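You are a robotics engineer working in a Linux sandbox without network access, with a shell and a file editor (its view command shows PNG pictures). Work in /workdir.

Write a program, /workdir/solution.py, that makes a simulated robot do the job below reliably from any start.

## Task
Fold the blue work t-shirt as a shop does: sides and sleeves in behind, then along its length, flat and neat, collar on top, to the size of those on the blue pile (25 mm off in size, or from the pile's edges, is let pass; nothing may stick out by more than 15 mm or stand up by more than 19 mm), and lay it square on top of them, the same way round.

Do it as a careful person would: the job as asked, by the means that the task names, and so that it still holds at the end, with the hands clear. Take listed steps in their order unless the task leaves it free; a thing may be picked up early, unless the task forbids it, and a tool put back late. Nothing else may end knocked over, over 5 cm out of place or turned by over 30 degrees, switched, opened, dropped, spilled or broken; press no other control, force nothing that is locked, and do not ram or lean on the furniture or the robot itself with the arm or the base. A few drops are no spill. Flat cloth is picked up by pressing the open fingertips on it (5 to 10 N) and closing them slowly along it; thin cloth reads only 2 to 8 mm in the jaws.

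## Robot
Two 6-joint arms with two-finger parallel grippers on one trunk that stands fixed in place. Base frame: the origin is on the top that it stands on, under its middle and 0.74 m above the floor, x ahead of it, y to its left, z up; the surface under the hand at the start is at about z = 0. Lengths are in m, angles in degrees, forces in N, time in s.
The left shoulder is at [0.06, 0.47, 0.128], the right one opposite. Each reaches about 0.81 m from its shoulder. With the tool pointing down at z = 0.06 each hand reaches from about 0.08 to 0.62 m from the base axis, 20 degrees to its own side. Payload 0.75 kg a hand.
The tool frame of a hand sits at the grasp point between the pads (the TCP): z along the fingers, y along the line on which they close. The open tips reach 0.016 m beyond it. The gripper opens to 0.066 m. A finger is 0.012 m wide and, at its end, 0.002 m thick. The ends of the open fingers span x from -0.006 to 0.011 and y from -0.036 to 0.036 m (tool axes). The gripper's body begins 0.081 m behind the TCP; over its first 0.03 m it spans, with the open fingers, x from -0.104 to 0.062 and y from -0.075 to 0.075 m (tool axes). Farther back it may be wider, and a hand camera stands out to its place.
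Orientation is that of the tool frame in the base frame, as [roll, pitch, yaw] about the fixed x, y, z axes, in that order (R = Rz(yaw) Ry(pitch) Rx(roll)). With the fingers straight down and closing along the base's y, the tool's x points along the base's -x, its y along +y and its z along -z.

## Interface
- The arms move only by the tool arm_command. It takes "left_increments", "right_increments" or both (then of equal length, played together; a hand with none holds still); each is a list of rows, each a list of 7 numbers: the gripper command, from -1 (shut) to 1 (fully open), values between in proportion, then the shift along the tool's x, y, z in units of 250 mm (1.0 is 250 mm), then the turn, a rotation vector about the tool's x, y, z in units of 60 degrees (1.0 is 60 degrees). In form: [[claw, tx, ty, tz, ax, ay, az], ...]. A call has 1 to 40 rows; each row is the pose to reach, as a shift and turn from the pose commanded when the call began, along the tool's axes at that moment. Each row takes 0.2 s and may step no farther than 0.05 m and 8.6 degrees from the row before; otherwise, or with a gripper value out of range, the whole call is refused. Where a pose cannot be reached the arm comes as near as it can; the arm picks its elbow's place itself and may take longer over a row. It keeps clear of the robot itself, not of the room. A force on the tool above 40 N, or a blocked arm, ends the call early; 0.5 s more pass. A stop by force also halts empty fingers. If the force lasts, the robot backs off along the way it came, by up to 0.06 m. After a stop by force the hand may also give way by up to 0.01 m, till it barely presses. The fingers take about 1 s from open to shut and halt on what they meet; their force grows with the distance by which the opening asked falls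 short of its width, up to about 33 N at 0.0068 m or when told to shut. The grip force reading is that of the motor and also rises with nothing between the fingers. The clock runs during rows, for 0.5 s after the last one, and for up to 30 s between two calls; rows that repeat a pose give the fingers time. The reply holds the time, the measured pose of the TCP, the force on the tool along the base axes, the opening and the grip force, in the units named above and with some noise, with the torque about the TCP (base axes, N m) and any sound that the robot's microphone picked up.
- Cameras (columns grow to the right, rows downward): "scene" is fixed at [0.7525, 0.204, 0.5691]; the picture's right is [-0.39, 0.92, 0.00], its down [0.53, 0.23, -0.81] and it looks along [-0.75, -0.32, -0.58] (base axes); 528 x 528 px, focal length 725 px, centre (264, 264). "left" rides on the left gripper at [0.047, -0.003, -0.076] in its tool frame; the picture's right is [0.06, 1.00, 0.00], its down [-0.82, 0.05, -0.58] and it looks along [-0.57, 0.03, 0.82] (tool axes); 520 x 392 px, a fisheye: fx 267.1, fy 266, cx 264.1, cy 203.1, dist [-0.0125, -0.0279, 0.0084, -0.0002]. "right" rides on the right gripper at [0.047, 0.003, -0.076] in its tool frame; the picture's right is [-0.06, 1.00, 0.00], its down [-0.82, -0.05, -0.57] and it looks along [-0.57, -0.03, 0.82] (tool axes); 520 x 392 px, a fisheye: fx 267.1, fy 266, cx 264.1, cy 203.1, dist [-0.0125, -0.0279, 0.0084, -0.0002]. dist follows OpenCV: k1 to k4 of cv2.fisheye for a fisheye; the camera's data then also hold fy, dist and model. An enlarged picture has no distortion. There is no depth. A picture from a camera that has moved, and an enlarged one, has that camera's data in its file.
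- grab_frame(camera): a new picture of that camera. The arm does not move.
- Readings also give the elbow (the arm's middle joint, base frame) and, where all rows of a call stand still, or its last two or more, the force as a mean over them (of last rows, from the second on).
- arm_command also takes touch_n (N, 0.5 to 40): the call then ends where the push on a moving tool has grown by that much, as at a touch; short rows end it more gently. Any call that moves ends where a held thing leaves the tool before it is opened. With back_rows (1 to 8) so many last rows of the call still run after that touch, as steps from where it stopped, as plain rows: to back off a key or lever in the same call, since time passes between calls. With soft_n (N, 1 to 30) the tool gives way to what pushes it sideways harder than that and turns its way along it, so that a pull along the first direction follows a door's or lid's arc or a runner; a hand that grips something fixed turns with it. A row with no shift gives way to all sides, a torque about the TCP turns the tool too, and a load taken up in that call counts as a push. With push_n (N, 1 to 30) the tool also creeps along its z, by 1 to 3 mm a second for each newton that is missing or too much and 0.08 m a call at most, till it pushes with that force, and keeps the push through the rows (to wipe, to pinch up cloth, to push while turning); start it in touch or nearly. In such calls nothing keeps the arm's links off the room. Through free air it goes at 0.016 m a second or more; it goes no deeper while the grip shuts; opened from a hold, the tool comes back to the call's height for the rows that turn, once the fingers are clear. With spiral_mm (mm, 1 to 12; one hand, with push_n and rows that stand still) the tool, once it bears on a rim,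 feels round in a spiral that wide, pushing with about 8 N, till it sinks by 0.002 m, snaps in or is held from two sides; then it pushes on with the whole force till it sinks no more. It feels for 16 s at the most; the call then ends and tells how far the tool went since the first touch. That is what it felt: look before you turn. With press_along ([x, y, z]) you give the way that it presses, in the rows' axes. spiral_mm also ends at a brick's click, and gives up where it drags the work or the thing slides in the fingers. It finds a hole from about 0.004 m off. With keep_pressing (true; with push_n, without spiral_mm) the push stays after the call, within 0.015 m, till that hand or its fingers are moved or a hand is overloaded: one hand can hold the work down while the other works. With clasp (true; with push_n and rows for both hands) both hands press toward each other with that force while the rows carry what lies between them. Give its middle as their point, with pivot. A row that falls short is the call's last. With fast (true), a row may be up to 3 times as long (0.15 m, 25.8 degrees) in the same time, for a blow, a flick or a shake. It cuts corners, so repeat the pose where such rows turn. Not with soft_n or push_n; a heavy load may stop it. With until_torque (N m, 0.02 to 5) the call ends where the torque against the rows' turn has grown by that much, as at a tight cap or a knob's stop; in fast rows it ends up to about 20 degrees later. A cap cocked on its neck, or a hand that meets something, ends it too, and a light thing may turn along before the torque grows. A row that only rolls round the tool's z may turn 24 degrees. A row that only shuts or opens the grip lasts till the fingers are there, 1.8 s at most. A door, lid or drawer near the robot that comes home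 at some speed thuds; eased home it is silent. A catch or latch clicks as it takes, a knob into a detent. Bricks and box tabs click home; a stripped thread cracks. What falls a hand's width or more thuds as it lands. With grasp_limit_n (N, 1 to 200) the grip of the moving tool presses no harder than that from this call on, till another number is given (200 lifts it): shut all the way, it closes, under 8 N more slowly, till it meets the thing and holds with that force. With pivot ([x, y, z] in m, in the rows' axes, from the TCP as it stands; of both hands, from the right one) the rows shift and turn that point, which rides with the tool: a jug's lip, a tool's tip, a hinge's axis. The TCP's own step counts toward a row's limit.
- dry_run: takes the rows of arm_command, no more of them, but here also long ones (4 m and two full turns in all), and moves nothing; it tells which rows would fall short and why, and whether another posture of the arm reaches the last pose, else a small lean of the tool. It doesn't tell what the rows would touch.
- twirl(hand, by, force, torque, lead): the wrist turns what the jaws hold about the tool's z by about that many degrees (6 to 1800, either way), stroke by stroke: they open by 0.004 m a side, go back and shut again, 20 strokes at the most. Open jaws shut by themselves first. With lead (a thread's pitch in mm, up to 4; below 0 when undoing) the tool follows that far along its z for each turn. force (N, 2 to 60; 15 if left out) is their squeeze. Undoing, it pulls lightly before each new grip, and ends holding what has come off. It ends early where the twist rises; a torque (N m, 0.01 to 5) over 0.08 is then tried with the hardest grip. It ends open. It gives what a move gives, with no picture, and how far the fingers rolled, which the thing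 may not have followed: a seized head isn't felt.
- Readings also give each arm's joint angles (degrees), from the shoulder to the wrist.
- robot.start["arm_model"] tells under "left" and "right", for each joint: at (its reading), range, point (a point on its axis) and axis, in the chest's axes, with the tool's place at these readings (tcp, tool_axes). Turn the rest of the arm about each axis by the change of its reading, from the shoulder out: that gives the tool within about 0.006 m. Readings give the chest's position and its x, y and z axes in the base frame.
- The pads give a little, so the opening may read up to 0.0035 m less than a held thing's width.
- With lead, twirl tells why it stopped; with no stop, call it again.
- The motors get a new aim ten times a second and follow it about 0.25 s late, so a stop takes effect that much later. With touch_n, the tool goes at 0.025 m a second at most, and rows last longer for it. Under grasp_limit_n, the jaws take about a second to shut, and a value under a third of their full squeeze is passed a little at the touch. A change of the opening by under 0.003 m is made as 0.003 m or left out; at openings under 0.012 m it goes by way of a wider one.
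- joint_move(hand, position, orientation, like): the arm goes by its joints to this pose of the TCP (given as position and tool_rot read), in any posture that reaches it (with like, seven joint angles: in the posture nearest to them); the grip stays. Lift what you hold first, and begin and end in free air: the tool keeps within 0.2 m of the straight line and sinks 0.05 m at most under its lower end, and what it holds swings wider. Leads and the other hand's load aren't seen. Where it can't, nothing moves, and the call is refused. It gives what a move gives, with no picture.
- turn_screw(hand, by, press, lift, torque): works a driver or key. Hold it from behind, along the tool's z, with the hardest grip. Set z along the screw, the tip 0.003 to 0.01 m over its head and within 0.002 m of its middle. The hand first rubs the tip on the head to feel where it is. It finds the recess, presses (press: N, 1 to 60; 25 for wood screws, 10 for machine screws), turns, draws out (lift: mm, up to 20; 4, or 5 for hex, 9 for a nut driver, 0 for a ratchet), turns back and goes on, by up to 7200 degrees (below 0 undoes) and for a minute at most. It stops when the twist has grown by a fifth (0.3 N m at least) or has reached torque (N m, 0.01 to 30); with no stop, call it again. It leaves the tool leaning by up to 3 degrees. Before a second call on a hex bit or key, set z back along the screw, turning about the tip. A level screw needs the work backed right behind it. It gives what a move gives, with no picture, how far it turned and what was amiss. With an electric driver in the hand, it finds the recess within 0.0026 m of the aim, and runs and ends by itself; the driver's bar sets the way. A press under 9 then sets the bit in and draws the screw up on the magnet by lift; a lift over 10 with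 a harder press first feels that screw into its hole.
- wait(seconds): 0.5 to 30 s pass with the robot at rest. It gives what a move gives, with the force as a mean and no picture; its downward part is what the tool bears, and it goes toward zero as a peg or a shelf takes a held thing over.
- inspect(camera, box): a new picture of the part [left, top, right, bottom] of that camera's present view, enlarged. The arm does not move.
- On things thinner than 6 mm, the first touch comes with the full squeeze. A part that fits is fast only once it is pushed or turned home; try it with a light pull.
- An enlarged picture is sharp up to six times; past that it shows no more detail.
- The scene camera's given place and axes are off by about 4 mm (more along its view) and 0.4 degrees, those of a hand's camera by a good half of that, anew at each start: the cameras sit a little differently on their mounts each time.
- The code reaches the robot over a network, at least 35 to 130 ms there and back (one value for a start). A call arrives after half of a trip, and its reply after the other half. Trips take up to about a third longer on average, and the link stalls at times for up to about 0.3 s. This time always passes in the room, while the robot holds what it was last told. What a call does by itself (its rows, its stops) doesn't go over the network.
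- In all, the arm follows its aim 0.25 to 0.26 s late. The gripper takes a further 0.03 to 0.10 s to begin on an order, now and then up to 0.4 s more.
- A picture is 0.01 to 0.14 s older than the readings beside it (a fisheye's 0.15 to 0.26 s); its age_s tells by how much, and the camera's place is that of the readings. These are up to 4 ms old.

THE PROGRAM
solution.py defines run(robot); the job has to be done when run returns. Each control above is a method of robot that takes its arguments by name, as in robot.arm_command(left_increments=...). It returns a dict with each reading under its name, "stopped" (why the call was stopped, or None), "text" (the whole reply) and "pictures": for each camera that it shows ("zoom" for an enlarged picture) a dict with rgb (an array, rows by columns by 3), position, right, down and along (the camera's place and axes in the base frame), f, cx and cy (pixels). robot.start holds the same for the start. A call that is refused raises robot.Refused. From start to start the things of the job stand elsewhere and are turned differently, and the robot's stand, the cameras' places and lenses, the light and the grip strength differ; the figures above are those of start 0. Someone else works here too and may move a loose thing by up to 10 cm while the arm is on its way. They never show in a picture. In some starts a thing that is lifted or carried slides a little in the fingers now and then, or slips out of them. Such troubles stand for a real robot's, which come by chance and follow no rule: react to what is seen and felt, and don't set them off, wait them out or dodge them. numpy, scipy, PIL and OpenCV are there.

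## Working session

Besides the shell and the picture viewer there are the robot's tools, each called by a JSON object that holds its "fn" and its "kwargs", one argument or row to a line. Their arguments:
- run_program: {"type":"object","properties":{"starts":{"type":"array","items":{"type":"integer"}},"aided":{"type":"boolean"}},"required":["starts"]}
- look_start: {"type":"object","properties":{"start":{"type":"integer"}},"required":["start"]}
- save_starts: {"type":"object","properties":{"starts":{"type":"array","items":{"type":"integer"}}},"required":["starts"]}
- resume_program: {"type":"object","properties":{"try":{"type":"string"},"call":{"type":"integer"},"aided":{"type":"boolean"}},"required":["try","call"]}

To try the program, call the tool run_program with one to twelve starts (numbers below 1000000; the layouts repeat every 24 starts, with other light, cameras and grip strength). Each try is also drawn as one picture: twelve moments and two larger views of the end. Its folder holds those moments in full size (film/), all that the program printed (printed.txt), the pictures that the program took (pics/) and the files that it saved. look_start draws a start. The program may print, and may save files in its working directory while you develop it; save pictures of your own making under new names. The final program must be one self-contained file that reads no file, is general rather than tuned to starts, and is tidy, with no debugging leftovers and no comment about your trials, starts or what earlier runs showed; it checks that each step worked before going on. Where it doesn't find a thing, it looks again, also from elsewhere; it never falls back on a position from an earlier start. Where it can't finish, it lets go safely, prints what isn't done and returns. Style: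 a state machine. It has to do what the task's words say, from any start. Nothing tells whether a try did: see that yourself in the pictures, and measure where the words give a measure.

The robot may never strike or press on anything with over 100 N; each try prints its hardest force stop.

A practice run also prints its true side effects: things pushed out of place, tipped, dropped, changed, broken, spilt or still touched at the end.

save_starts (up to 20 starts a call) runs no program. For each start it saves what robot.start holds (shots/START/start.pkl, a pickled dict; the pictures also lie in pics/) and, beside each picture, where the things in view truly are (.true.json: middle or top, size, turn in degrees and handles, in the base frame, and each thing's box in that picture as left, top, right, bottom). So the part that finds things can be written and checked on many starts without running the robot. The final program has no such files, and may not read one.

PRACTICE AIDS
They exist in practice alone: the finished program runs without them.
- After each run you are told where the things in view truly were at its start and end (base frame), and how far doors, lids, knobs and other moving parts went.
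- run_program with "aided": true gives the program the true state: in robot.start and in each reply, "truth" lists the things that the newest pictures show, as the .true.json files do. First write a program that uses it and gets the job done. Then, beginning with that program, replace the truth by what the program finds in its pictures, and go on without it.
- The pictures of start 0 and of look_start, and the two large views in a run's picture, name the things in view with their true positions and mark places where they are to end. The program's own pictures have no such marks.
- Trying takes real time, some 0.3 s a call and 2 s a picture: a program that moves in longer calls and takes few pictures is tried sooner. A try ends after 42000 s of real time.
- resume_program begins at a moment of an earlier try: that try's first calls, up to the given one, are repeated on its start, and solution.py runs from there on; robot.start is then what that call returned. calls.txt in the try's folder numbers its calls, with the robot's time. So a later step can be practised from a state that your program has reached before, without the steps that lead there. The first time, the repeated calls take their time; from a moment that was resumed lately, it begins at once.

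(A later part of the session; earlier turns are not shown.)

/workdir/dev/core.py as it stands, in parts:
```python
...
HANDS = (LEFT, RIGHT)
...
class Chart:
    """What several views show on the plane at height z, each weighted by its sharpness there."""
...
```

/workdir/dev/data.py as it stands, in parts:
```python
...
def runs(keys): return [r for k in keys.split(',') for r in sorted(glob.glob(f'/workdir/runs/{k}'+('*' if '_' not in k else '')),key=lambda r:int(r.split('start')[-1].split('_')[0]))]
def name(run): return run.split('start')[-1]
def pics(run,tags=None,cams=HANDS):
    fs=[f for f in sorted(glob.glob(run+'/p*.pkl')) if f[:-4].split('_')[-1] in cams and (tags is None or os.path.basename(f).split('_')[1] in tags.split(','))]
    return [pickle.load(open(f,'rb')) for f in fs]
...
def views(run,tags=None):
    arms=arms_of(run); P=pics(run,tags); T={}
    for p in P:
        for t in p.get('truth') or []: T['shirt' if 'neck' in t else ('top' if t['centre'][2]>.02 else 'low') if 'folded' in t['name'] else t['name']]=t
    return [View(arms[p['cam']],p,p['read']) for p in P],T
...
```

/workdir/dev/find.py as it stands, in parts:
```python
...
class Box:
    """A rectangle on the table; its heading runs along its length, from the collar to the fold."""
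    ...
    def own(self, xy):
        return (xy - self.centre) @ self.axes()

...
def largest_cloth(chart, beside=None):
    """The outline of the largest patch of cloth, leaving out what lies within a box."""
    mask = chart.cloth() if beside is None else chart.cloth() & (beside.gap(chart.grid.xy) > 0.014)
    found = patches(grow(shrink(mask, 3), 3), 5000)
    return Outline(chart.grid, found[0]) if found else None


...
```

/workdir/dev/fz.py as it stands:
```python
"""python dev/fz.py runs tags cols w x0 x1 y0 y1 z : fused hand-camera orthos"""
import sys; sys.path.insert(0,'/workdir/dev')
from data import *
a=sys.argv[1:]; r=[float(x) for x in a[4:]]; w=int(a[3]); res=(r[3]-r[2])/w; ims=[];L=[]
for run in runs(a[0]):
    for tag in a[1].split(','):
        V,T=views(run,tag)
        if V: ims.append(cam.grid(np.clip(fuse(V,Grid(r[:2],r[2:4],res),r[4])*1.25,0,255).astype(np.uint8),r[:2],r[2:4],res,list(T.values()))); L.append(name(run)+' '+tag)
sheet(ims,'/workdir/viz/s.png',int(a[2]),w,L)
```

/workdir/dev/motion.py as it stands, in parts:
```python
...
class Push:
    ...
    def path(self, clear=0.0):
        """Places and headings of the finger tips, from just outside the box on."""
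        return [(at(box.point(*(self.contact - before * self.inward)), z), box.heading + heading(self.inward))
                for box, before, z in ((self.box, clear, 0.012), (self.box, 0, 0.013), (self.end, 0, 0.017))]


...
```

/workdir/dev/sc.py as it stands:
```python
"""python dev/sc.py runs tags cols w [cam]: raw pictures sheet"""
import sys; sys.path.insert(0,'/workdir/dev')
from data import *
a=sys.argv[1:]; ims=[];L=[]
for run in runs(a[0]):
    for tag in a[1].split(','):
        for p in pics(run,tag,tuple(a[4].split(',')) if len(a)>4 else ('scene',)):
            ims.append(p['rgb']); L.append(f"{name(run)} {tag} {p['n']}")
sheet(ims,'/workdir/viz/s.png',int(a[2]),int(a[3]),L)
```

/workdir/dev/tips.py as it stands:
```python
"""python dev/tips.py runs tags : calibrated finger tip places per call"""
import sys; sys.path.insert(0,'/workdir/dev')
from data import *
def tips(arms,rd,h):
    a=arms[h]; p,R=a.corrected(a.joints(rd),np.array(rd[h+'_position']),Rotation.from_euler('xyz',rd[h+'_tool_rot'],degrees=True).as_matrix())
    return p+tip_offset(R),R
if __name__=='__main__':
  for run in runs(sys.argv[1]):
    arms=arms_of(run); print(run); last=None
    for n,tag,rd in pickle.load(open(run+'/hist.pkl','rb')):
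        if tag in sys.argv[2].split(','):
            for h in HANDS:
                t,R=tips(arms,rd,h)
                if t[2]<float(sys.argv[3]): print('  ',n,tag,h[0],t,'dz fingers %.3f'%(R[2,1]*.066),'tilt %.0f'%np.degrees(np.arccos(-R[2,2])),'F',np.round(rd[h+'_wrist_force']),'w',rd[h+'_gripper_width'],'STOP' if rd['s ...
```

```bash
cd /workdir; cat > dev/res.py <<'E'
"""python dev/res.py runs : key numbers"""
import sys,re; sys.path.insert(0,'/workdir/dev')
from data import *
def truth_at(run,tag):
    T={}
    for p in pics(run,tag,('scene',)+HANDS):
        for t in p.get('truth') or []: T['shirt' if 'neck' in t else ('top' if t['centre'][2]>.02 else 'low') if 'folded' in t['name'] else t['name']]=t
    return T
def result(run,tags='patted,sweep'):
    V,T=views(run,tags)
    if not V or 'top' not in T: return ''
    B=Box(T['top']['centre'][:2],T['top']['yaw']-90,.372,.286); s=T['shirt']
    o=largest_cloth(Chart(V,.05)); P=B.own(o.cells); out=''
    for a in(-.11,-.05,.03,.13):
        k=abs(P[:,0]-a)<.004; out+=' %d|%d'%(P[k,1].min()*1e3,P[k,1].max()*1e3) if k.any() else ' -'
    f=lambda p:'(%d,%d)'%tuple(B.own(np.array(p[:2]))*1e3)
    return f"sides{out} len {P[:,0].min()*1e3:.0f}|{P[:,0].max()*1e3:.0f} N{f(s['neck'])} own {''.join(map(f,s['own_corners']))} quad {''.join(map(f,s['corners']))} top {s['top_z']}"
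if __name__=='__main__':
  for run in runs(sys.argv[1]):
    L=open(run+'/log.txt').read(); print('==',name(run),*re.findall('variant (.*)',L),open(run+'/printed.txt').read().strip()[:80])
    w=[''.join(f'{h}{float(x)*1e3:.1f}' for h,x in re.findall(r'([LR])\[.*?\] F\[.*?\] w([\d.]+)',l) if float(x)<.012) for l in re.findall(r'\] strip (.*)',L)]
    print('   pinch',*[x for x in w if x],'| strip',*re.findall(r"## strip .*?'width': ([\d.]+)",L),'| laid top',*re.findall(r'truth laid .* top ([\d.]+)',L))
    m=re.search(r'truth foldandlay own (.*) N (.*) open .* corners (.*)',L)
    if m: print('   strip own',*['(%d,%d)'%(p[0]*1e3,p[1]*1e3) for p in eval(m[1])+[eval(m[2])]],'quad',*['(%d,%d)'%(p[0]*1e3,p[1]*1e3) for p in eval(m[3])])
    print('  ',result(run))
E
python dev/res.py 026; python dev/fz.py 026 sweep 4 420 .13 .6 -.24 .19 .05
```

```text
== 481 0.075 20 
   pinch L6.9R4.6 R4.6 R6.3 L6.3R4.4 | strip 0.276 | laid top 0.087
   strip own (388,235) (198,212) (339,-252) (288,-303) (346,-404) quad (486,-383) (484,236) (194,213) (269,-426)
   sides -127|144 -125|140 -126|140 -135|136 len -205|185 N(-187,30) own (-76,-17)(-64,87)(-77,69)(-108,-12) quad (165,-115)(163,144)(-174,117)(-186,-87) top 0.088
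== 482 0.055 0 
   pinch L6.5R4.3 R4.3 R4.6 L8.9R6.1 L7.6R5.3 | strip 0.258 0.26 | laid top 0.08
   strip own (431,237) (262,234) (384,-250) (329,-298) (290,-409) quad (458,-388) (480,237) (215,246) (212,-424)
   sides -126|155 -136|157 -137|158 -124|153 len -200|207 N(-194,66) own (-61,-129)(-59,77)(-55,9)(-66,-19) quad (184,-93)(195,154)(-191,146)(-169,-123) top 0.076
== 483 0.055 20 
   pinch L4.0R4.4 L7.5R7.9 L6.6R6.6 | strip 0.272 | laid top 0.085
   strip own (419,224) (260,213) (340,-282) (295,-302) (342,-417) quad (471,-401) (463,234) (206,220) (245,-429)
   sides -136|155 -139|160 -130|155 -128|143 len -192|182 N(-182,14) own (-52,-48)(-86,93)(-90,19)(-93,-10) quad (169,-117)(163,140)(-182,125)(-155,-134) top 0.084
== 484 0.055 0 
   pinch L3.5R4.4 L4.8R5.5 L4.8 L8.3R8.8 L7.2R6.9 | strip 0.27 0.278 | laid top 0.083
   strip own (395,233) (299,220) (351,-282) (313,-308) (340,-416) quad (484,-390) (482,227) (223,234) (215,-404)
   sides -157|162 -150|163 -141|152 -127|136 len -201|192 N(-193,17) own (-54,-90)(-62,93)(-121,26)(-103,-14) quad (182,-116)(179,129)(-203,133)(-164,-158) top 0.078
== 487 0.075 35 Not done: the pile could not be pushed back to its place
   pinch L2.3R0.0 L2.1R4.1 L3.2R3.5 L4.6R6.2 L6.4R6.7 L5.1R5.1 | strip 0.266 0.265 0.276 | laid top 0.09
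   strip own (425,225) (298,201) (359,-304) (297,-311) (335,-421) quad (469,-396) (481,218) (205,208) (201,-409)
   sides -122|147 -124|143 -124|137 -122|139 len -204|190 N(-195,5) own (-74,-68)(-53,40)(-102,30)(-85,-22) quad (164,-113)(154,125)(-191,126)(-176,-120) top 0.089
== 489 0.055 20 
   pinch L6.6R6.0 L6.2R4.2 | strip 0.268 | laid top 0.09
   strip own (393,231) (274,211) (355,-300) (337,-317) (340,-417) quad (466,-404) (478,220) (209,222) (226,-423)
   sides -135|150 -131|154 -128|152 -123|148 len -200|181 N(-169,9) own (-57,-32)(-68,59)(-94,17)(-82,-17) quad (165,-109)(170,139)(-198,121)(-156,-122) top 0.089
== 490 0.055 35 Not done: the step 'fold_and_lay' did not work
   pinch L6.6R4.3 R3.1 R3.1 L6.6R1.6 R1.6 R1.6 L6.2R0.0 L6.2R0.0 | strip 0.271 0.284 0.29 0.283 | laid top
   strip own (421,249) (262,153) (231,-359) (222,-246) (458,-396) quad (455,-408) (471,235) (218,195) (176,-386)
   
== 491 0.055 35 Not done: the step 'fold_and_lay' did not work
   pinch L3.5R4.3 L4.3R4.7 L4.7R5.5 L4.3R6.2 L4.3 L4.7 L3.9R3.9 L3.9R4.3 L3.9R3.9 L4.3R2.0 L4.7R0.0 | strip 0.268 0.275 0.273 0.272 | laid top
   strip own (382,261) (254,177) (268,-353) (244,-252) (486,-392) quad (481,-399) (475,234) (211,193) (208,-370)
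   
== 492 0.075 0 Not done: the pile was not found
   pinch L4.4R7.3 L4.7 L4.4 L7.0R6.2 L6.5R4.9 | strip 0.278 0.284 | laid top 0.138
   strip own (436,241) (279,201) (339,-298) (320,-297) (337,-422) quad (467,-399) (484,233) (190,207) (226,-414)
   sides -139|162 -132|163 -129|158 -127|156 len -260|162 N(-167,28) own (-14,-62)(-198,70)(-109,-2)(-76,-39) quad (7,7)(-181,148)(-262,58)(-130,-142) top 0.138
== 506 0.075 0 
   pinch L3.6R5.0 L4.3R6.8 L4.3 L7.9R7.2 L6.8R6.8 | strip 0.264 0.268 | laid top 0.085
   strip own (427,244) (323,208) (376,-298) (294,-294) (334,-419) quad (467,-391) (477,237) (215,228) (223,-425)
   sides -128|152 -128|149 -127|149 -122|143 len -195|204 N(-170,31) own (-56,-89)(-50,23)(-124,-5)(-89,9) quad (181,-95)(177,131)(-193,150)(-159,-121) top 0.083
== 507 0.075 20 
   pinch L8.0R5.2 L3.2R4.0 | strip 0.254 | laid top 0.095
   strip own (433,241) (350,207) (389,-295) (302,-289) (333,-422) quad (471,-393) (473,235) (216,221) (247,-440)
   sides -143|154 -134|139 -129|132 -123|128 len -196|184 N(-179,47) own (-107,-98)(-85,86)(-164,30)(-144,-29) quad (168,74)(-161,180)(-151,-135)(138,-89) top 0.095
== 515 0.075 35 
   pinch L4.7R5.0 L5.0R4.3 L6.8R7.9 L6.1R6.1 | strip 0.264 | laid top 0.098
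   strip own (423,246) (282,222) (385,-267) (342,-292) (352,-409) quad (481,-394) (490,239) (235,247) (217,-403)
   sides -137|133 -129|126 -126|125 -130|127 len -207|178 N(-176,-3) own (-65,-31)(-50,24)(-85,5)(-76,-19) quad (158,-116)(153,136)(-188,115)(-178,-85) top 0.099
```

View /workdir/viz/s.png

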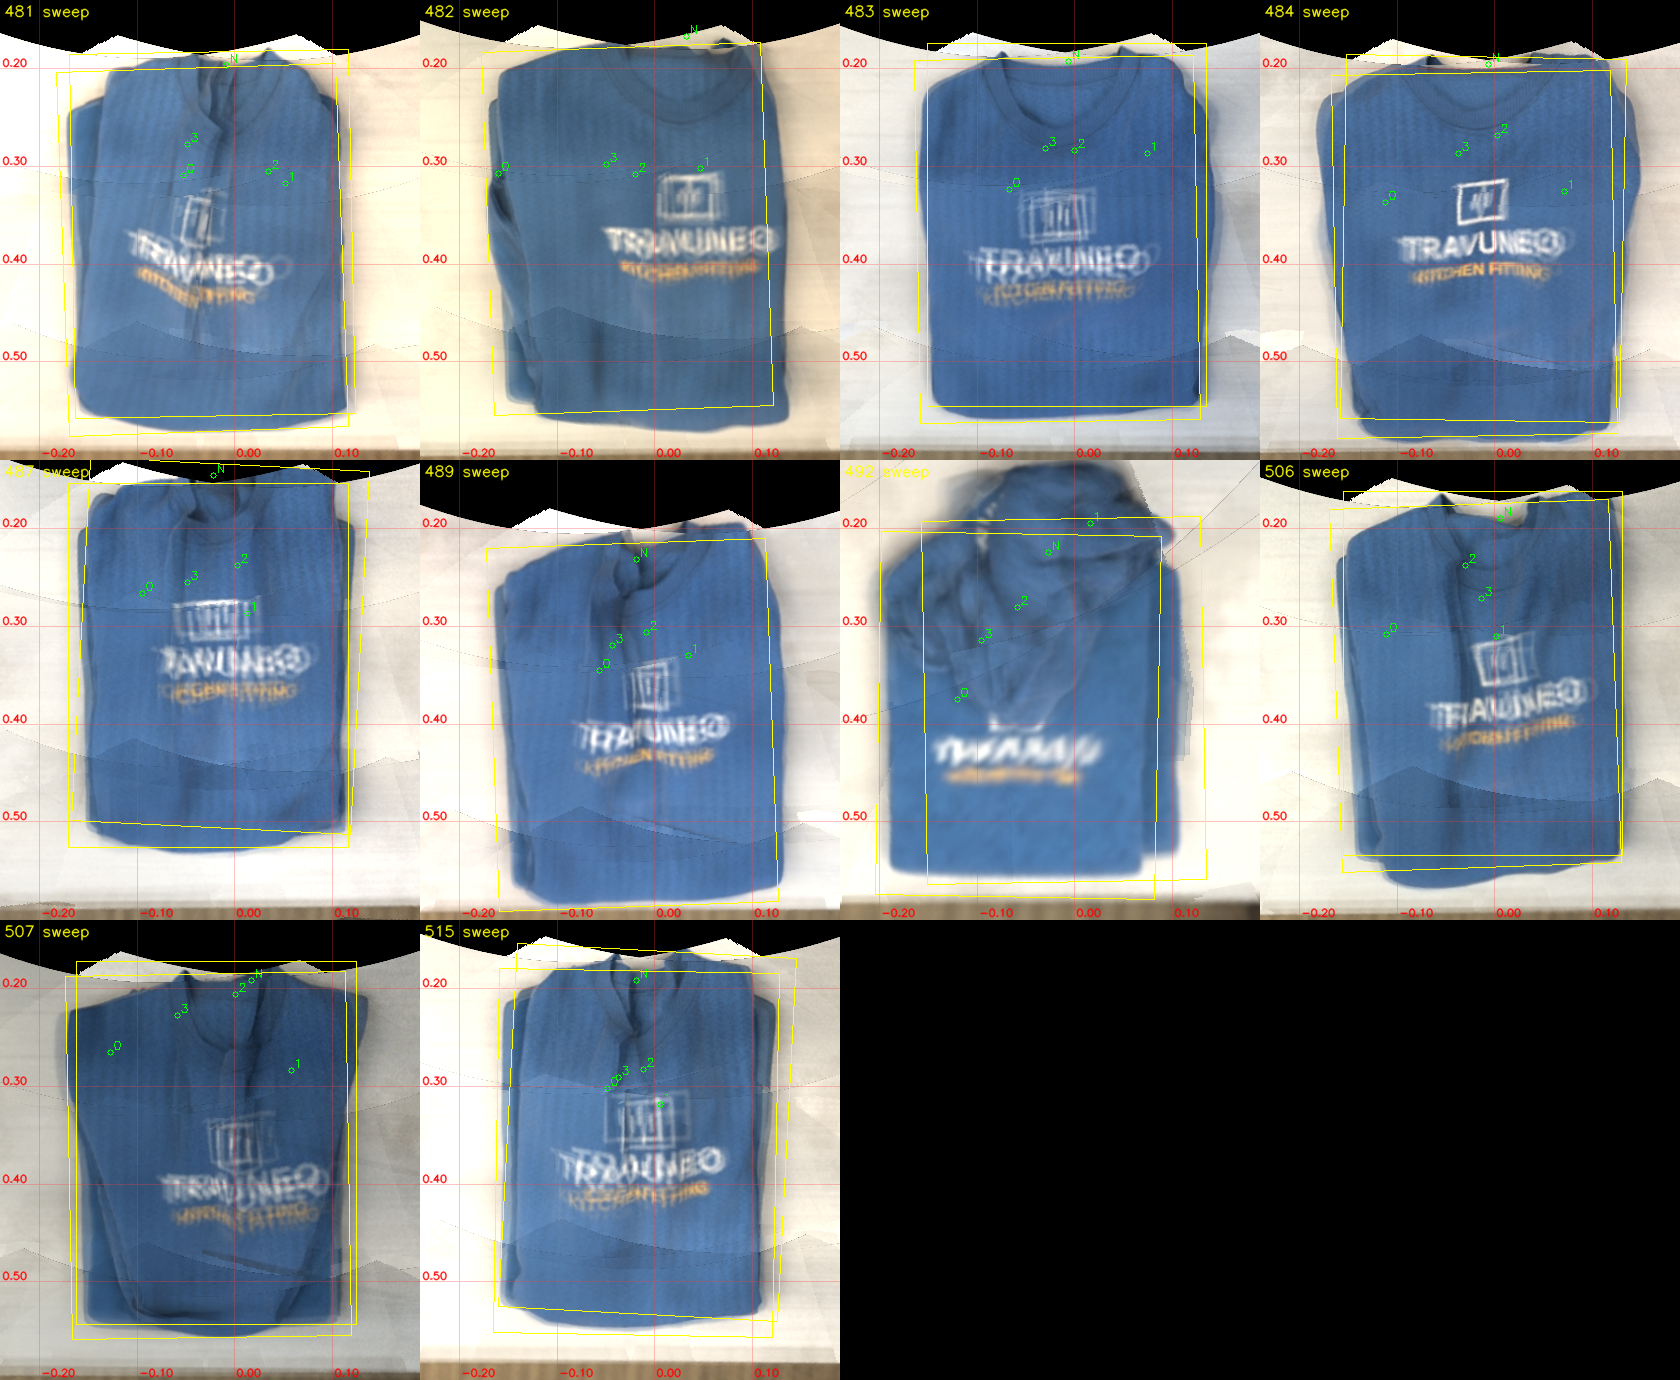

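```bash
cd /workdir
python dev/height.py 026_start483,026_start484,026_start482,026_start489,026_start506,026_start481 sweep 2
```

```text
height pct [0.004 0.014 0.022 0.032 0.042 0.048] conf 0.33753863
height pct [0.    0.014 0.022 0.028 0.034 0.042] conf 0.4453722
height pct [0.002 0.012 0.022 0.026 0.032 0.038] conf 0.40901655
height pct [0.    0.014 0.022 0.032 0.042 0.05 ] conf 0.3688065
height pct [0.002 0.018 0.026 0.032 0.04  0.052] conf 0.36364567
height pct [-0.002  0.018  0.026  0.036  0.046  0.05 ] conf 0.35722372
```

View /workdir/viz/s.png

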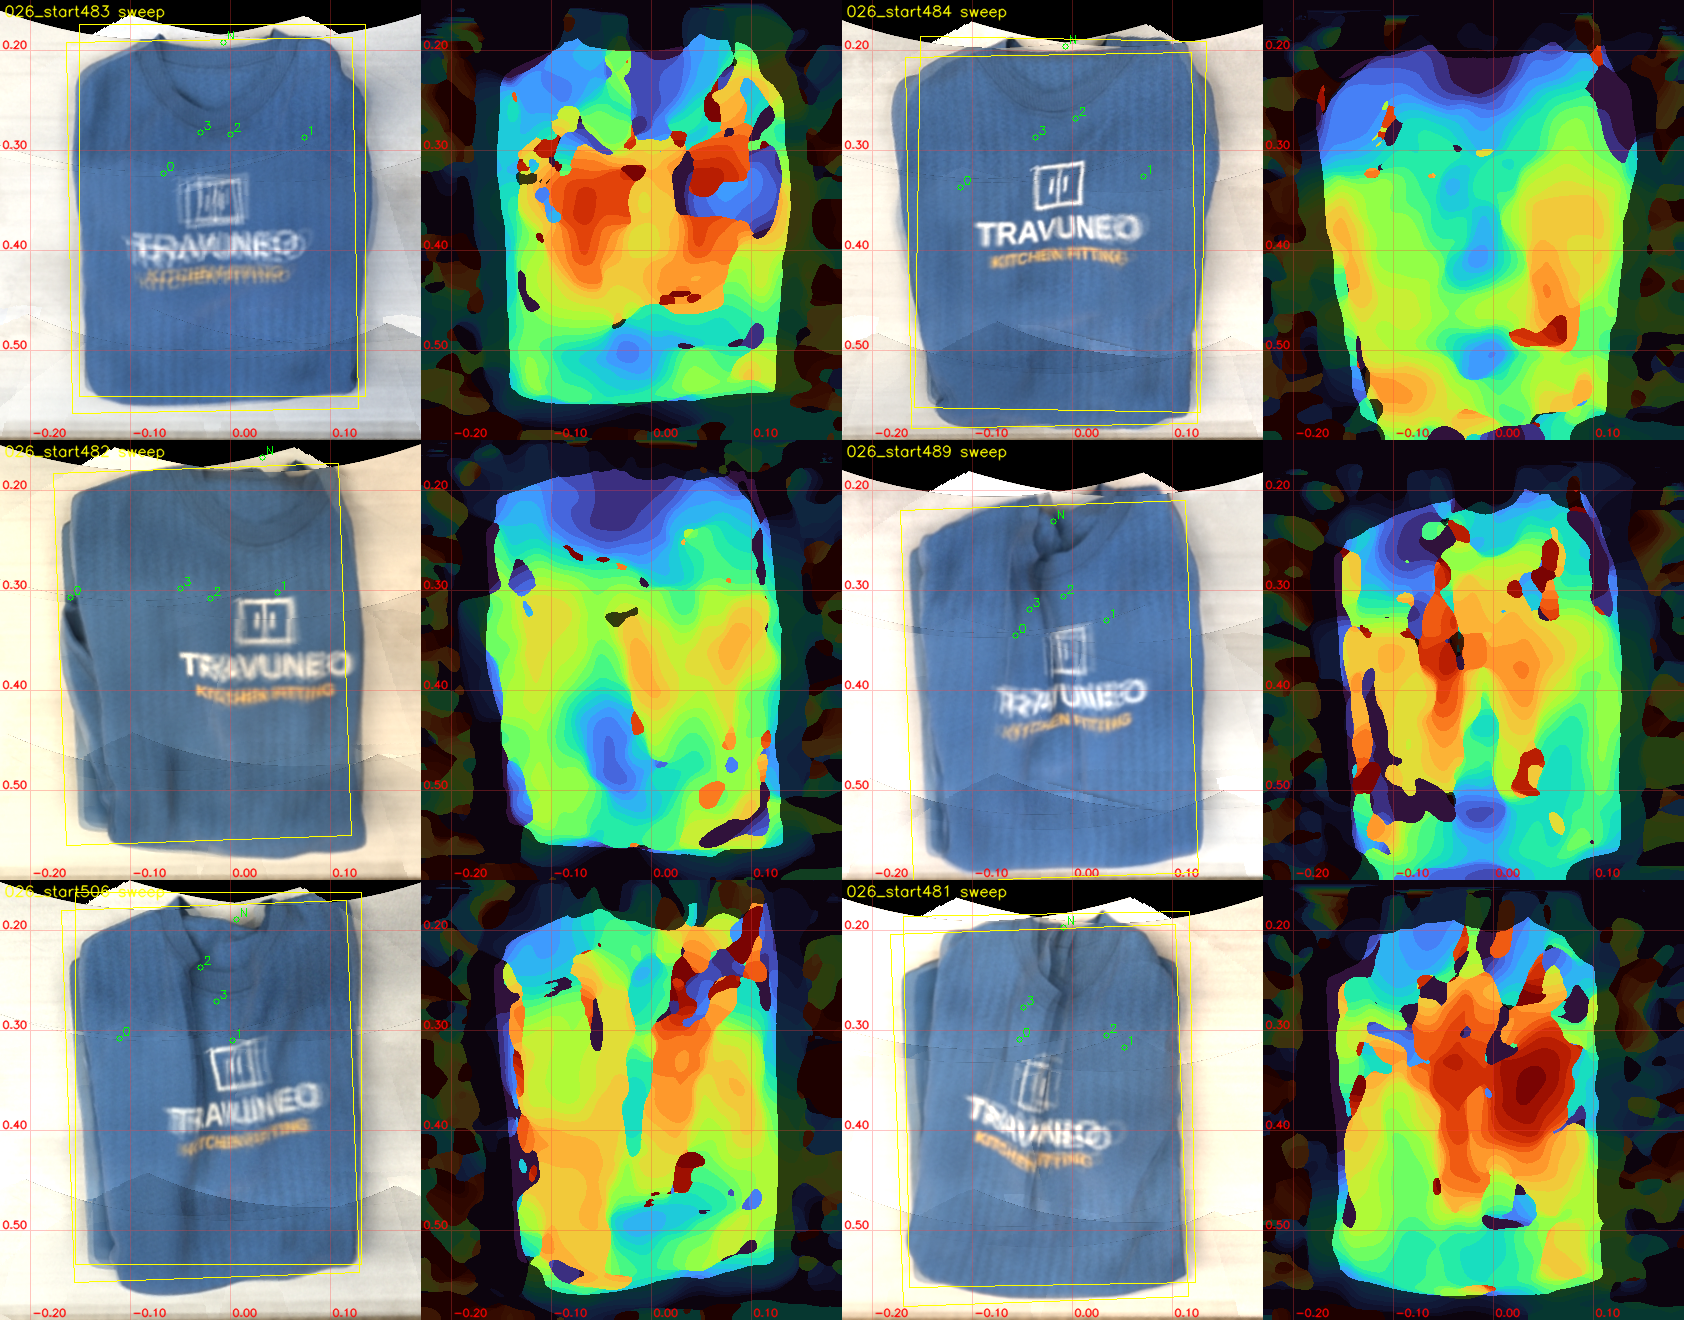

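```bash
cd /workdir && cut -c1-250 runs/026_start492/log.txt | sed -n '/## fold_and_lay/,/## patted/p' | head -60; python dev/tips.py 026 strip .05 | cut -c1-110 | head -90; python dev/sc.py 026_start492,026_start483,026_start506,026_start491,026_start484 foldandlay,hang3 4 420
```

```text
## fold_and_lay
   truth foldandlay own [[0.436, 0.241, 0.002], [0.279, 0.201, 0.001], [0.339, -0.298, 0.001], [0.32, -0.297, 0.009]] N [0.337, -0.422, 0.002] open 0.51 top 0.063 corners [[0.467, -0.399, 0.013], [0.484, 0.233, 0.011], [0.19, 0.207, 0.009], [0.226, -
   slabs ([0.391, -0.058, 0.029], 89.0) ([0.376, -0.011, 0.009], 91.0)
## strip {'centre': [0.346, -0.257], 'heading': 91.501, 'length': 0.357, 'width': 0.278} {'centre': [0.39, -0.039], 'heading': -0.603, 'length': 0.357, 'width': 0.283} [ 0.341 -0.052]
[130 t=189.5 real=3573] strip L[ 0.241 -0.056  0.202] F[-2 15 -4] w0.0660 R[ 0.436 -0.056  0.197] F[-13 -10  -6] w0.0655 
[131 t=191.1 real=3574] strip L[ 0.272 -0.06   0.095] F[ 0 -1  2] w0.0660 R[ 0.405 -0.049  0.09 ] F[2 1 3] w0.0655 
[134 t=192.5 real=3588] strip L[ 0.273 -0.059  0.065] F[-2 -2 17] w0.0660 R[ 0.405 -0.047  0.06 ] F[ 4  4 17] w0.0653 
[135 t=198.1 real=3740] strip L[ 0.277 -0.06   0.065] F[ 0  3 11] w0.0044 R[ 0.404 -0.044  0.06 ] F[-1  0 11] w0.0073 
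[136 t=199.7 real=3809] strip L[ 0.275 -0.062  0.065] F[-1  3 10] w0.0647 
[137 t=200.4 real=3843] strip L[ 0.275 -0.062  0.065] F[-1 -2 13] w0.0650 
[138 t=204.4 real=3966] strip L[ 0.278 -0.059  0.065] F[ 0  4 16] w0.0047 
[139 t=206.0 real=4008] strip L[ 0.275 -0.065  0.065] F[ 0  0 12] w0.0640 
[140 t=206.8 real=4024] strip L[ 0.275 -0.065  0.065] F[ 0 -4 14] w0.0640 
[141 t=209.4 real=4104] strip L[ 0.279 -0.06   0.064] F[-3 10 15] w0.0044 
[142 t=211.8 real=4178] strip L[ 0.275 -0.066  0.065] F[ 0 -1 14] w0.0645 R[ 0.402 -0.043  0.06 ] F[3 5 2] w0.0658 
[143 t=213.5 real=4209] strip L[ 0.279 -0.059  0.247] F[ 0  0 -3] w0.0660 R[ 0.407 -0.045  0.244] F[ 3  2 -3] w0.0660 
[144 t=216.3 real=4211] strip L[0.327 0.421 0.314] F[ 1 -1 -4] w0.0660 R[ 0.325 -0.416  0.317] F[8 1 3] w0.0660 
[145 t=218.4 real=4212] strip L[0.404 0.18  0.308] F[-10   9  -9] w0.0660 R[ 0.34  -0.3    0.307] F[-5 -4 -5] w0.0660 
[148 t=220.6 real=4215] strip L[0.222 0.06  0.309] F[-4 12 -8] w0.0660 R[ 0.402 -0.24   0.307] F[-7 -6 -7] w0.0660 
[151 t=222.2 real=4218] strip R[ 0.463 -0.36   0.307] F[-10  -2  -7] w0.0660 
[153 t=224.2 real=4220] strip R[ 0.283 -0.238  0.306] F[6 6 5] w0.0660 
## fold_and_lay
   truth foldandlay own [[0.434, 0.218, 0.002], [0.28, 0.189, 0.002], [0.341, -0.276, 0.001], [0.321, -0.275, 0.01]] N [0.341, -0.394, 0.002] open 0.48 top 0.068 corners [[0.471, -0.366, 0.014], [0.48, 0.211, 0.013], [0.192, 0.187, 0.002], [0.217, -0
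   slabs ([0.391, -0.058, 0.029], 89.0) ([0.376, -0.011, 0.009], 91.0)
## strip {'centre': [0.346, -0.23], 'heading': 92.024, 'length': 0.357, 'width': 0.284} {'centre': [0.39, -0.035], 'heading': -0.342, 'length': 0.357, 'width': 0.283} [ 0.339 -0.024]
[156 t=226.9 real=4224] strip L[ 0.238 -0.03   0.206] F[ 1 -2  3] w0.0660 R[ 0.435 -0.028  0.194] F[-10  -9  -4] w0.0660 
[157 t=228.6 real=4229] strip L[ 0.267 -0.031  0.094] F[ 0 -1  3] w0.0660 R[ 0.406 -0.023  0.086] F[ -9 -11  -1] w0.0660 
[160 t=229.8 real=4249] strip L[ 0.268 -0.034  0.065] F[-3  0 15] w0.0660 R[ 0.407 -0.021  0.061] F[ 3  2 15] w0.0660 
[161 t=235.4 real=4428] strip L[ 0.271 -0.035  0.065] F[-1  5 10] w0.0070 R[ 0.408 -0.02   0.06 ] F[ -9 -11   6] w0.0062 
[162 t=239.8 real=4514] strip L[0.244 0.025 0.445] F[-2  4 -3] w0.0065 R[ 0.312 -0.087  0.439] F[ 8 11 13] w0.0049 
## hang3
   truth hang3 own [[0.36, -0.143, 0.187], [0.245, 0.022, 0.192], [0.301, -0.034, 0.114], [0.316, -0.073, 0.1]] N [0.233, -0.017, 0.049] open 0.08 top 0.457 corners [[0.397, -0.118, 0.205], [0.233, 0.081, 0.417], [0.158, 0.075, 0.081], [0.267, -0.159
[164 t=241.6 real=4543] hang3 L[0.225 0.002 0.413] F[  7 -11   9] w0.0065 R[ 0.303 -0.097  0.417] F[-3 -3 -4] w0.0049 
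[165 t=243.1 real=4567] hang3 L[0.224 0.002 0.415] F[ 5 -8  6] w0.0203 R[ 0.305 -0.096  0.413] F[4 4 3] w0.0200 
[166 t=243.9 real=4580] hang3 L[0.238 0.021 0.429] F[-6  8 -8] w0.0203 R[ 0.306 -0.094  0.411] F[ 3  1 -3] w0.0200 
## laid
   truth laid own [[0.375, -0.12, 0.045], [0.194, 0.016, 0.036], [0.281, -0.059, 0.04], [0.314, -0.096, 0.04]] N [0.224, -0.027, 0.041] open 0.15 top 0.138 corners [[0.399, -0.05, 0.06], [0.212, 0.094, 0.04], [0.13, 0.005, 0.031], [0.258, -0.198, 0.0
   slabs ([0.391, -0.058, 0.029], 89.0) ([0.376, -0.011, 0.009], 91.0)
## pat_down
[168 t=245.3 real=4598] patdown L[0.236 0.047 0.44 ] F[ 7 -8  9] w0.0244 R[ 0.299 -0.096  0.419] F[ 1  0 -2] w0.0239 
[169 t=251.9 real=4619] patdown L[ 0.056 -0.059  0.171] F[ 1 -9 -2] w0.0244 R[ 0.345 -0.133  0.105] F[ 1  1 -3] w0.0239 
[170 t=254.5 real=4646] patdown L[0.146 0.066 0.544] F[-3  3 -5] w0.0244 R[ 0.265 -0.268  0.443] F[ -6  -3 -10] w0.0239 
## patted
/workdir/runs/026_start481
   126 strip l [ 0.279 -0.038  0.042] dz fingers 0.000 tilt 28 F [-2. -2. 14.] w 0.0655 
   126 strip r [ 0.405 -0.035  0.042] dz fingers -0.001 tilt 13 F [ 6.  6. 15.] w 0.0657 
   127 strip l [ 0.282 -0.039  0.042] dz fingers -0.001 tilt 29 F [ 1. -6. 12.] w 0.0069 
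   127 strip r [ 0.407 -0.035  0.042] dz fingers -0.000 tilt 12 F [-8. -9.  5.] w 0.0046 
   128 strip l [ 0.282 -0.039  0.042] dz fingers -0.001 tilt 29 F [ 1. -6. 12.] w 0.0069 
   128 strip r [ 0.405 -0.033  0.042] dz fingers 0.000 tilt 12 F [0. 2. 3.] w 0.0653 
   129 strip l [ 0.283 -0.039  0.042] dz fingers -0.001 tilt 29 F [ 1. -6. 11.] w 0.0069 
   129 strip r [ 0.405 -0.033  0.042] dz fingers 0.000 tilt 12 F [ 1.  2. 13.] w 0.0653 
   130 strip l [ 0.283 -0.039  0.042] dz fingers -0.001 tilt 29 F [ 2. -6. 12.] w 0.0069 
   130 strip r [ 0.408 -0.035  0.042] dz fingers 0.000 tilt 12 F [ 7.  7. 14.] w 0.0046 
   131 strip l [ 0.283 -0.039  0.042] dz fingers -0.001 tilt 29 F [ 1. -6. 11.] w 0.0069 
   131 strip r [ 0.404 -0.032  0.042] dz fingers 0.001 tilt 12 F [1. 3. 4.] w 0.0647 
   132 strip l [ 0.282 -0.039  0.042] dz fingers -0.001 tilt 29 F [ 1. -6. 12.] w 0.0069 
   132 strip r [ 0.405 -0.031  0.042] dz fingers 0.001 tilt 12 F [ 1.  2. 11.] w 0.0649 
   133 strip l [ 0.282 -0.039  0.042] dz fingers -0.001 tilt 29 F [ 1. -6. 12.] w 0.0069 
   133 strip r [ 0.408 -0.036  0.042] dz fingers 0.000 tilt 12 F [ -9. -11.  11.] w 0.0063 
/workdir/runs/026_start482
   111 strip l [ 0.286 -0.057  0.042] dz fingers 0.000 tilt 28 F [-2.  1. 13.] w 0.066 
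   111 strip r [ 0.432 -0.052  0.041] dz fingers 0.001 tilt 13 F [ 7.  6. 15.] w 0.066 
   112 strip l [ 0.289 -0.058  0.042] dz fingers -0.000 tilt 29 F [-0. -3. 13.] w 0.0065 
   112 strip r [ 0.436 -0.052  0.041] dz fingers 0.002 tilt 12 F [-11. -11.   5.] w 0.0043 
   113 strip l [ 0.289 -0.058  0.042] dz fingers -0.000 tilt 29 F [-1. -3. 13.] w 0.0065 
   113 strip r [ 0.428 -0.044  0.042] dz fingers 0.003 tilt 12 F [-1.  2.  9.] w 0.0653 
   114 strip l [ 0.289 -0.058  0.042] dz fingers -0.000 tilt 29 F [ 0. -4. 13.] w 0.0065 
   114 strip r [ 0.429 -0.044  0.041] dz fingers 0.003 tilt 12 F [ 9. 11. 16.] w 0.0655 
   115 strip l [ 0.289 -0.058  0.042] dz fingers -0.000 tilt 29 F [-1. -4. 12.] w 0.0065 
   115 strip r [ 0.435 -0.053  0.041] dz fingers 0.002 tilt 12 F [-11. -13.   8.] w 0.0043 
   116 strip l [ 0.289 -0.058  0.042] dz fingers -0.000 tilt 29 F [-0. -3. 12.] w 0.0065 
   116 strip r [ 0.428 -0.041  0.042] dz fingers 0.003 tilt 12 F [ 3.  7. 13.] w 0.065 
   117 strip l [ 0.289 -0.058  0.042] dz fingers -0.000 tilt 29 F [-0. -3. 12.] w 0.0065 
   117 strip r [ 0.428 -0.041  0.042] dz fingers 0.003 tilt 12 F [10. 12. 16.] w 0.0653 
   118 strip l [ 0.289 -0.058  0.042] dz fingers -0.000 tilt 29 F [-0. -4. 11.] w 0.0065 
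   118 strip r [ 0.435 -0.052  0.041] dz fingers 0.003 tilt 12 F [ 2. -1. 15.] w 0.0046 
   119 strip l [ 0.289 -0.059  0.042] dz fingers -0.000 tilt 29 F [-1.  5.  8.] w 0.065 
   119 strip r [ 0.428 -0.04   0.042] dz fingers 0.004 tilt 12 F [-8. -4. 10.] w 0.0646 
   137 strip l [ 0.295 -0.031  0.042] dz fingers 0.000 tilt 29 F [-1. -2. 15.] w 0.0658 
   137 strip r [ 0.445 -0.03   0.048] dz fingers 0.012 tilt 16 F [ 7.  5. 18.] w 0.0658 
   138 strip l [ 0.296 -0.032  0.042] dz fingers -0.000 tilt 29 F [ 0. -5. 12.] w 0.0089 
   138 strip r [ 0.446 -0.032  0.042] dz fingers 0.012 tilt 16 F [-8. -9.  7.] w 0.0061 
/workdir/runs/026_start483
   114 strip l [ 0.259 -0.063  0.04 ] dz fingers 0.000 tilt 28 F [-2.  0. 10.] w 0.066 
   114 strip r [ 0.423 -0.06   0.04 ] dz fingers -0.000 tilt 12 F [ 5.  4. 16.] w 0.0653 
   115 strip l [ 0.26  -0.064  0.04 ] dz fingers -0.000 tilt 28 F [ 1. -6. 10.] w 0.004 
   115 strip r [ 0.422 -0.058  0.04 ] dz fingers 0.000 tilt 12 F [ 9.  7. 15.] w 0.0044 
   116 strip l [ 0.26  -0.065  0.041] dz fingers -0.000 tilt 28 F [-1.  6.  0.] w 0.066 
   116 strip r [ 0.419 -0.053  0.04 ] dz fingers 0.000 tilt 12 F [-4. -3.  8.] w 0.0649 
   117 strip l [ 0.26  -0.065  0.04 ] dz fingers -0.000 tilt 29 F [ 0. -5. 13.] w 0.0658 
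   117 strip r [ 0.419 -0.053  0.04 ] dz fingers 0.001 tilt 12 F [ 4.  6. 16.] w 0.0651 
   118 strip l [ 0.261 -0.066  0.039] dz fingers -0.001 tilt 29 F [-2.  7.  9.] w 0.0075 
   118 strip r [ 0.422 -0.056  0.04 ] dz fingers 0.000 tilt 12 F [ 1.  1. 16.] w 0.0079 
/workdir/runs/026_start484
   109 strip l [ 0.262 -0.054  0.043] dz fingers 0.000 tilt 28 F [-2. -3. 15.] w 0.0658 
   109 strip r [ 0.423 -0.052  0.042] dz fingers -0.000 tilt 13 F [ 8.  5. 14.] w 0.0658 
   110 strip l [ 0.264 -0.054  0.043] dz fingers -0.000 tilt 29 F [-0. -6. 15.] w 0.0035 
   110 strip r [ 0.424 -0.052  0.042] dz fingers 0.000 tilt 12 F [10.  8. 14.] w 0.0044 
   111 strip l [ 0.265 -0.055  0.044] dz fingers -0.000 tilt 29 F [-1.  2.  3.] w 0.0652 
   111 strip r [ 0.421 -0.049  0.042] dz fingers 0.000 tilt 12 F [1. 3. 5.] w 0.0651 
   112 strip l [ 0.265 -0.055  0.043] dz fingers -0.000 tilt 29 F [-1.  4. 14.] w 0.0656 
   112 strip r [ 0.421 -0.048  0.042] dz fingers 0.001 tilt 12 F [ 6.  5. 13.] w 0.0655 
   113 strip l [ 0.267 -0.055  0.043] dz fingers -0.001 tilt 29 F [ 2. -8. 16.] w 0.0048 
   113 strip r [ 0.423 -0.05   0.042] dz fingers 0.001 tilt 12 F [-10. -11.   8.] w 0.0055 
   114 strip l [ 0.266 -0.056  0.044] dz fingers -0.001 tilt 29 F [-0.  1.  2.] w 0.0649 
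   114 strip r [ 0.423 -0.05   0.042] dz fingers 0.001 tilt 12 F [-10. -10.   8.] w 0.0055 
   115 strip l [ 0.266 -0.057  0.043] dz fingers -0.001 tilt 29 F [ 0. -6. 17.] w 0.0652 
   115 strip r [ 0.423 -0.05   0.042] dz fingers 0.001 tilt 12 F [-10. -10.   8.] w 0.0055 
   116 strip l [ 0.268 -0.055  0.043] dz fingers -0.001 tilt 29 F [-1.  7. 14.] w 0.0048 
   116 strip r [ 0.423 -0.05   0.042] dz fingers 0.001 tilt 12 F [-10. -11.   8.] w 0.0055 
   117 strip l [ 0.269 -0.056  0.044] dz fingers -0.001 tilt 29 F [ 1. -6.  3.] w 0.0651 
   117 strip r [ 0.42  -0.046  0.042] dz fingers 0.001 tilt 12 F [2. 3. 4.] w 0.0645 
   135 strip l [ 0.257 -0.03   0.043] dz fingers 0.000 tilt 28 F [-3. -2. 15.] w 0.0659 
   135 strip r [ 0.426 -0.024  0.046] dz fingers 0.009 tilt 15 F [ 6.  4. 18.] w 0.066 
   136 strip l [ 0.259 -0.031  0.043] dz fingers -0.000 tilt 29 F [-2.  4. 10.] w 0.0083 
   136 strip r [ 0.427 -0.019  0.044] dz fingers 0.010 tilt 15 F [10. 11. 14.] w 0.0088 
/workdir/runs/026_start487
   109 strip l [ 0.281 -0.07   0.045] dz fingers 0.002 tilt 28 F [-3. 13.  1.] w 0.0658 
   109 strip r [ 0.4   -0.072  0.049] dz fingers -0.001 tilt 13 F [4. 4. 3.] w 0.066 
   110 strip l [ 0.281 -0.073  0.044] dz fingers 0.001 tilt 28 F [-3.  8.  1.] w 0.0023 
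   110 strip r [ 0.399 -0.072  0.046] dz fingers -0.001 tilt 13 F [-1. -1. -0.] w 0.0 
   111 strip l [ 0.281 -0.072  0.044] dz fingers 0.001 tilt 28 F [-2.  8.  2.] w 0.0655 
   111 strip r [ 0.399 -0.072  0.046] dz fingers -0.001 tilt 13 F [2. 1. 1.] w 0.066 
   129 strip l [ 0.279 -0.068  0.046] dz fingers 0.001 tilt 28 F [-1.  1.  4.] w 0.066 
   129 strip r [ 0.395 -0.067  0.043] dz fingers -0.000 tilt 12 F [1. 2. 5.] w 0.066 
   130 strip l [ 0.279 -0.068  0.045] dz fingers 0.001 tilt 28 F [-2.  5.  2.] w 0.0021 
   130 strip r [ 0.396 -0.069  0.041] dz fingers -0.000 tilt 12 F [-6. -7.  1.] w 0.0041 
   131 strip l [ 0.279 -0.068  0.045] dz fingers 0.001 tilt 28 F [-1.  4.  2.] w 0.0655 
   131 strip r [ 0.396 -0.068  0.042] dz fingers -0.000 tilt 12 F [-1. -1. -0.] w 0.0658 
   132 strip l [ 0.279 -0.068  0.044] dz fingers 0.001 tilt 28 F [-3. 10.  5.] w 0.0653 
   132 strip r [ 0.396 -0.069  0.042] dz fingers -0.000 tilt 12 F [-2. -2.  3.] w 0.0658 
   133 strip l [ 0.28  -0.07   0.043] dz fingers 0.001 tilt 28 F [-1.  6.  5.] w 0.0032 Traceback (most recent call last):
  File "/workdir/dev/tips.py", line 14, in <module>
    if t[2]<float(sys.argv[3]): print('  ',n,tag,h[0],t,'dz fingers %.3f'%(R[2,1]*.066),'tilt %.0f'%np.degrees(np.arccos(-R[2,2])),'F',np.round(rd[h+'_wrist_force']),'w',rd[h+'_gripper_width'],'STOP' if rd['stopped'] else '')
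                                ~~~~~^^^^^^^^^^^^^^^^^^^^^^^^^^^^^^^^^^^^^^^^^^^^^^^^^^^^^^^^^^^^^^^^^^^^^^^^^^^^^^^^^^^^^^^^^^^^^^^^^^^^^^^^^^^^^^^^^^^^^^^^^^^^^^^^^^^^^^^^^^^^^^^^^^^^^^^^^^^^^^^^^^^^^^^^^^^^^^^^^^^^^^^^^^^^
BrokenPipeError: [Errno 32] Broken pipe
```

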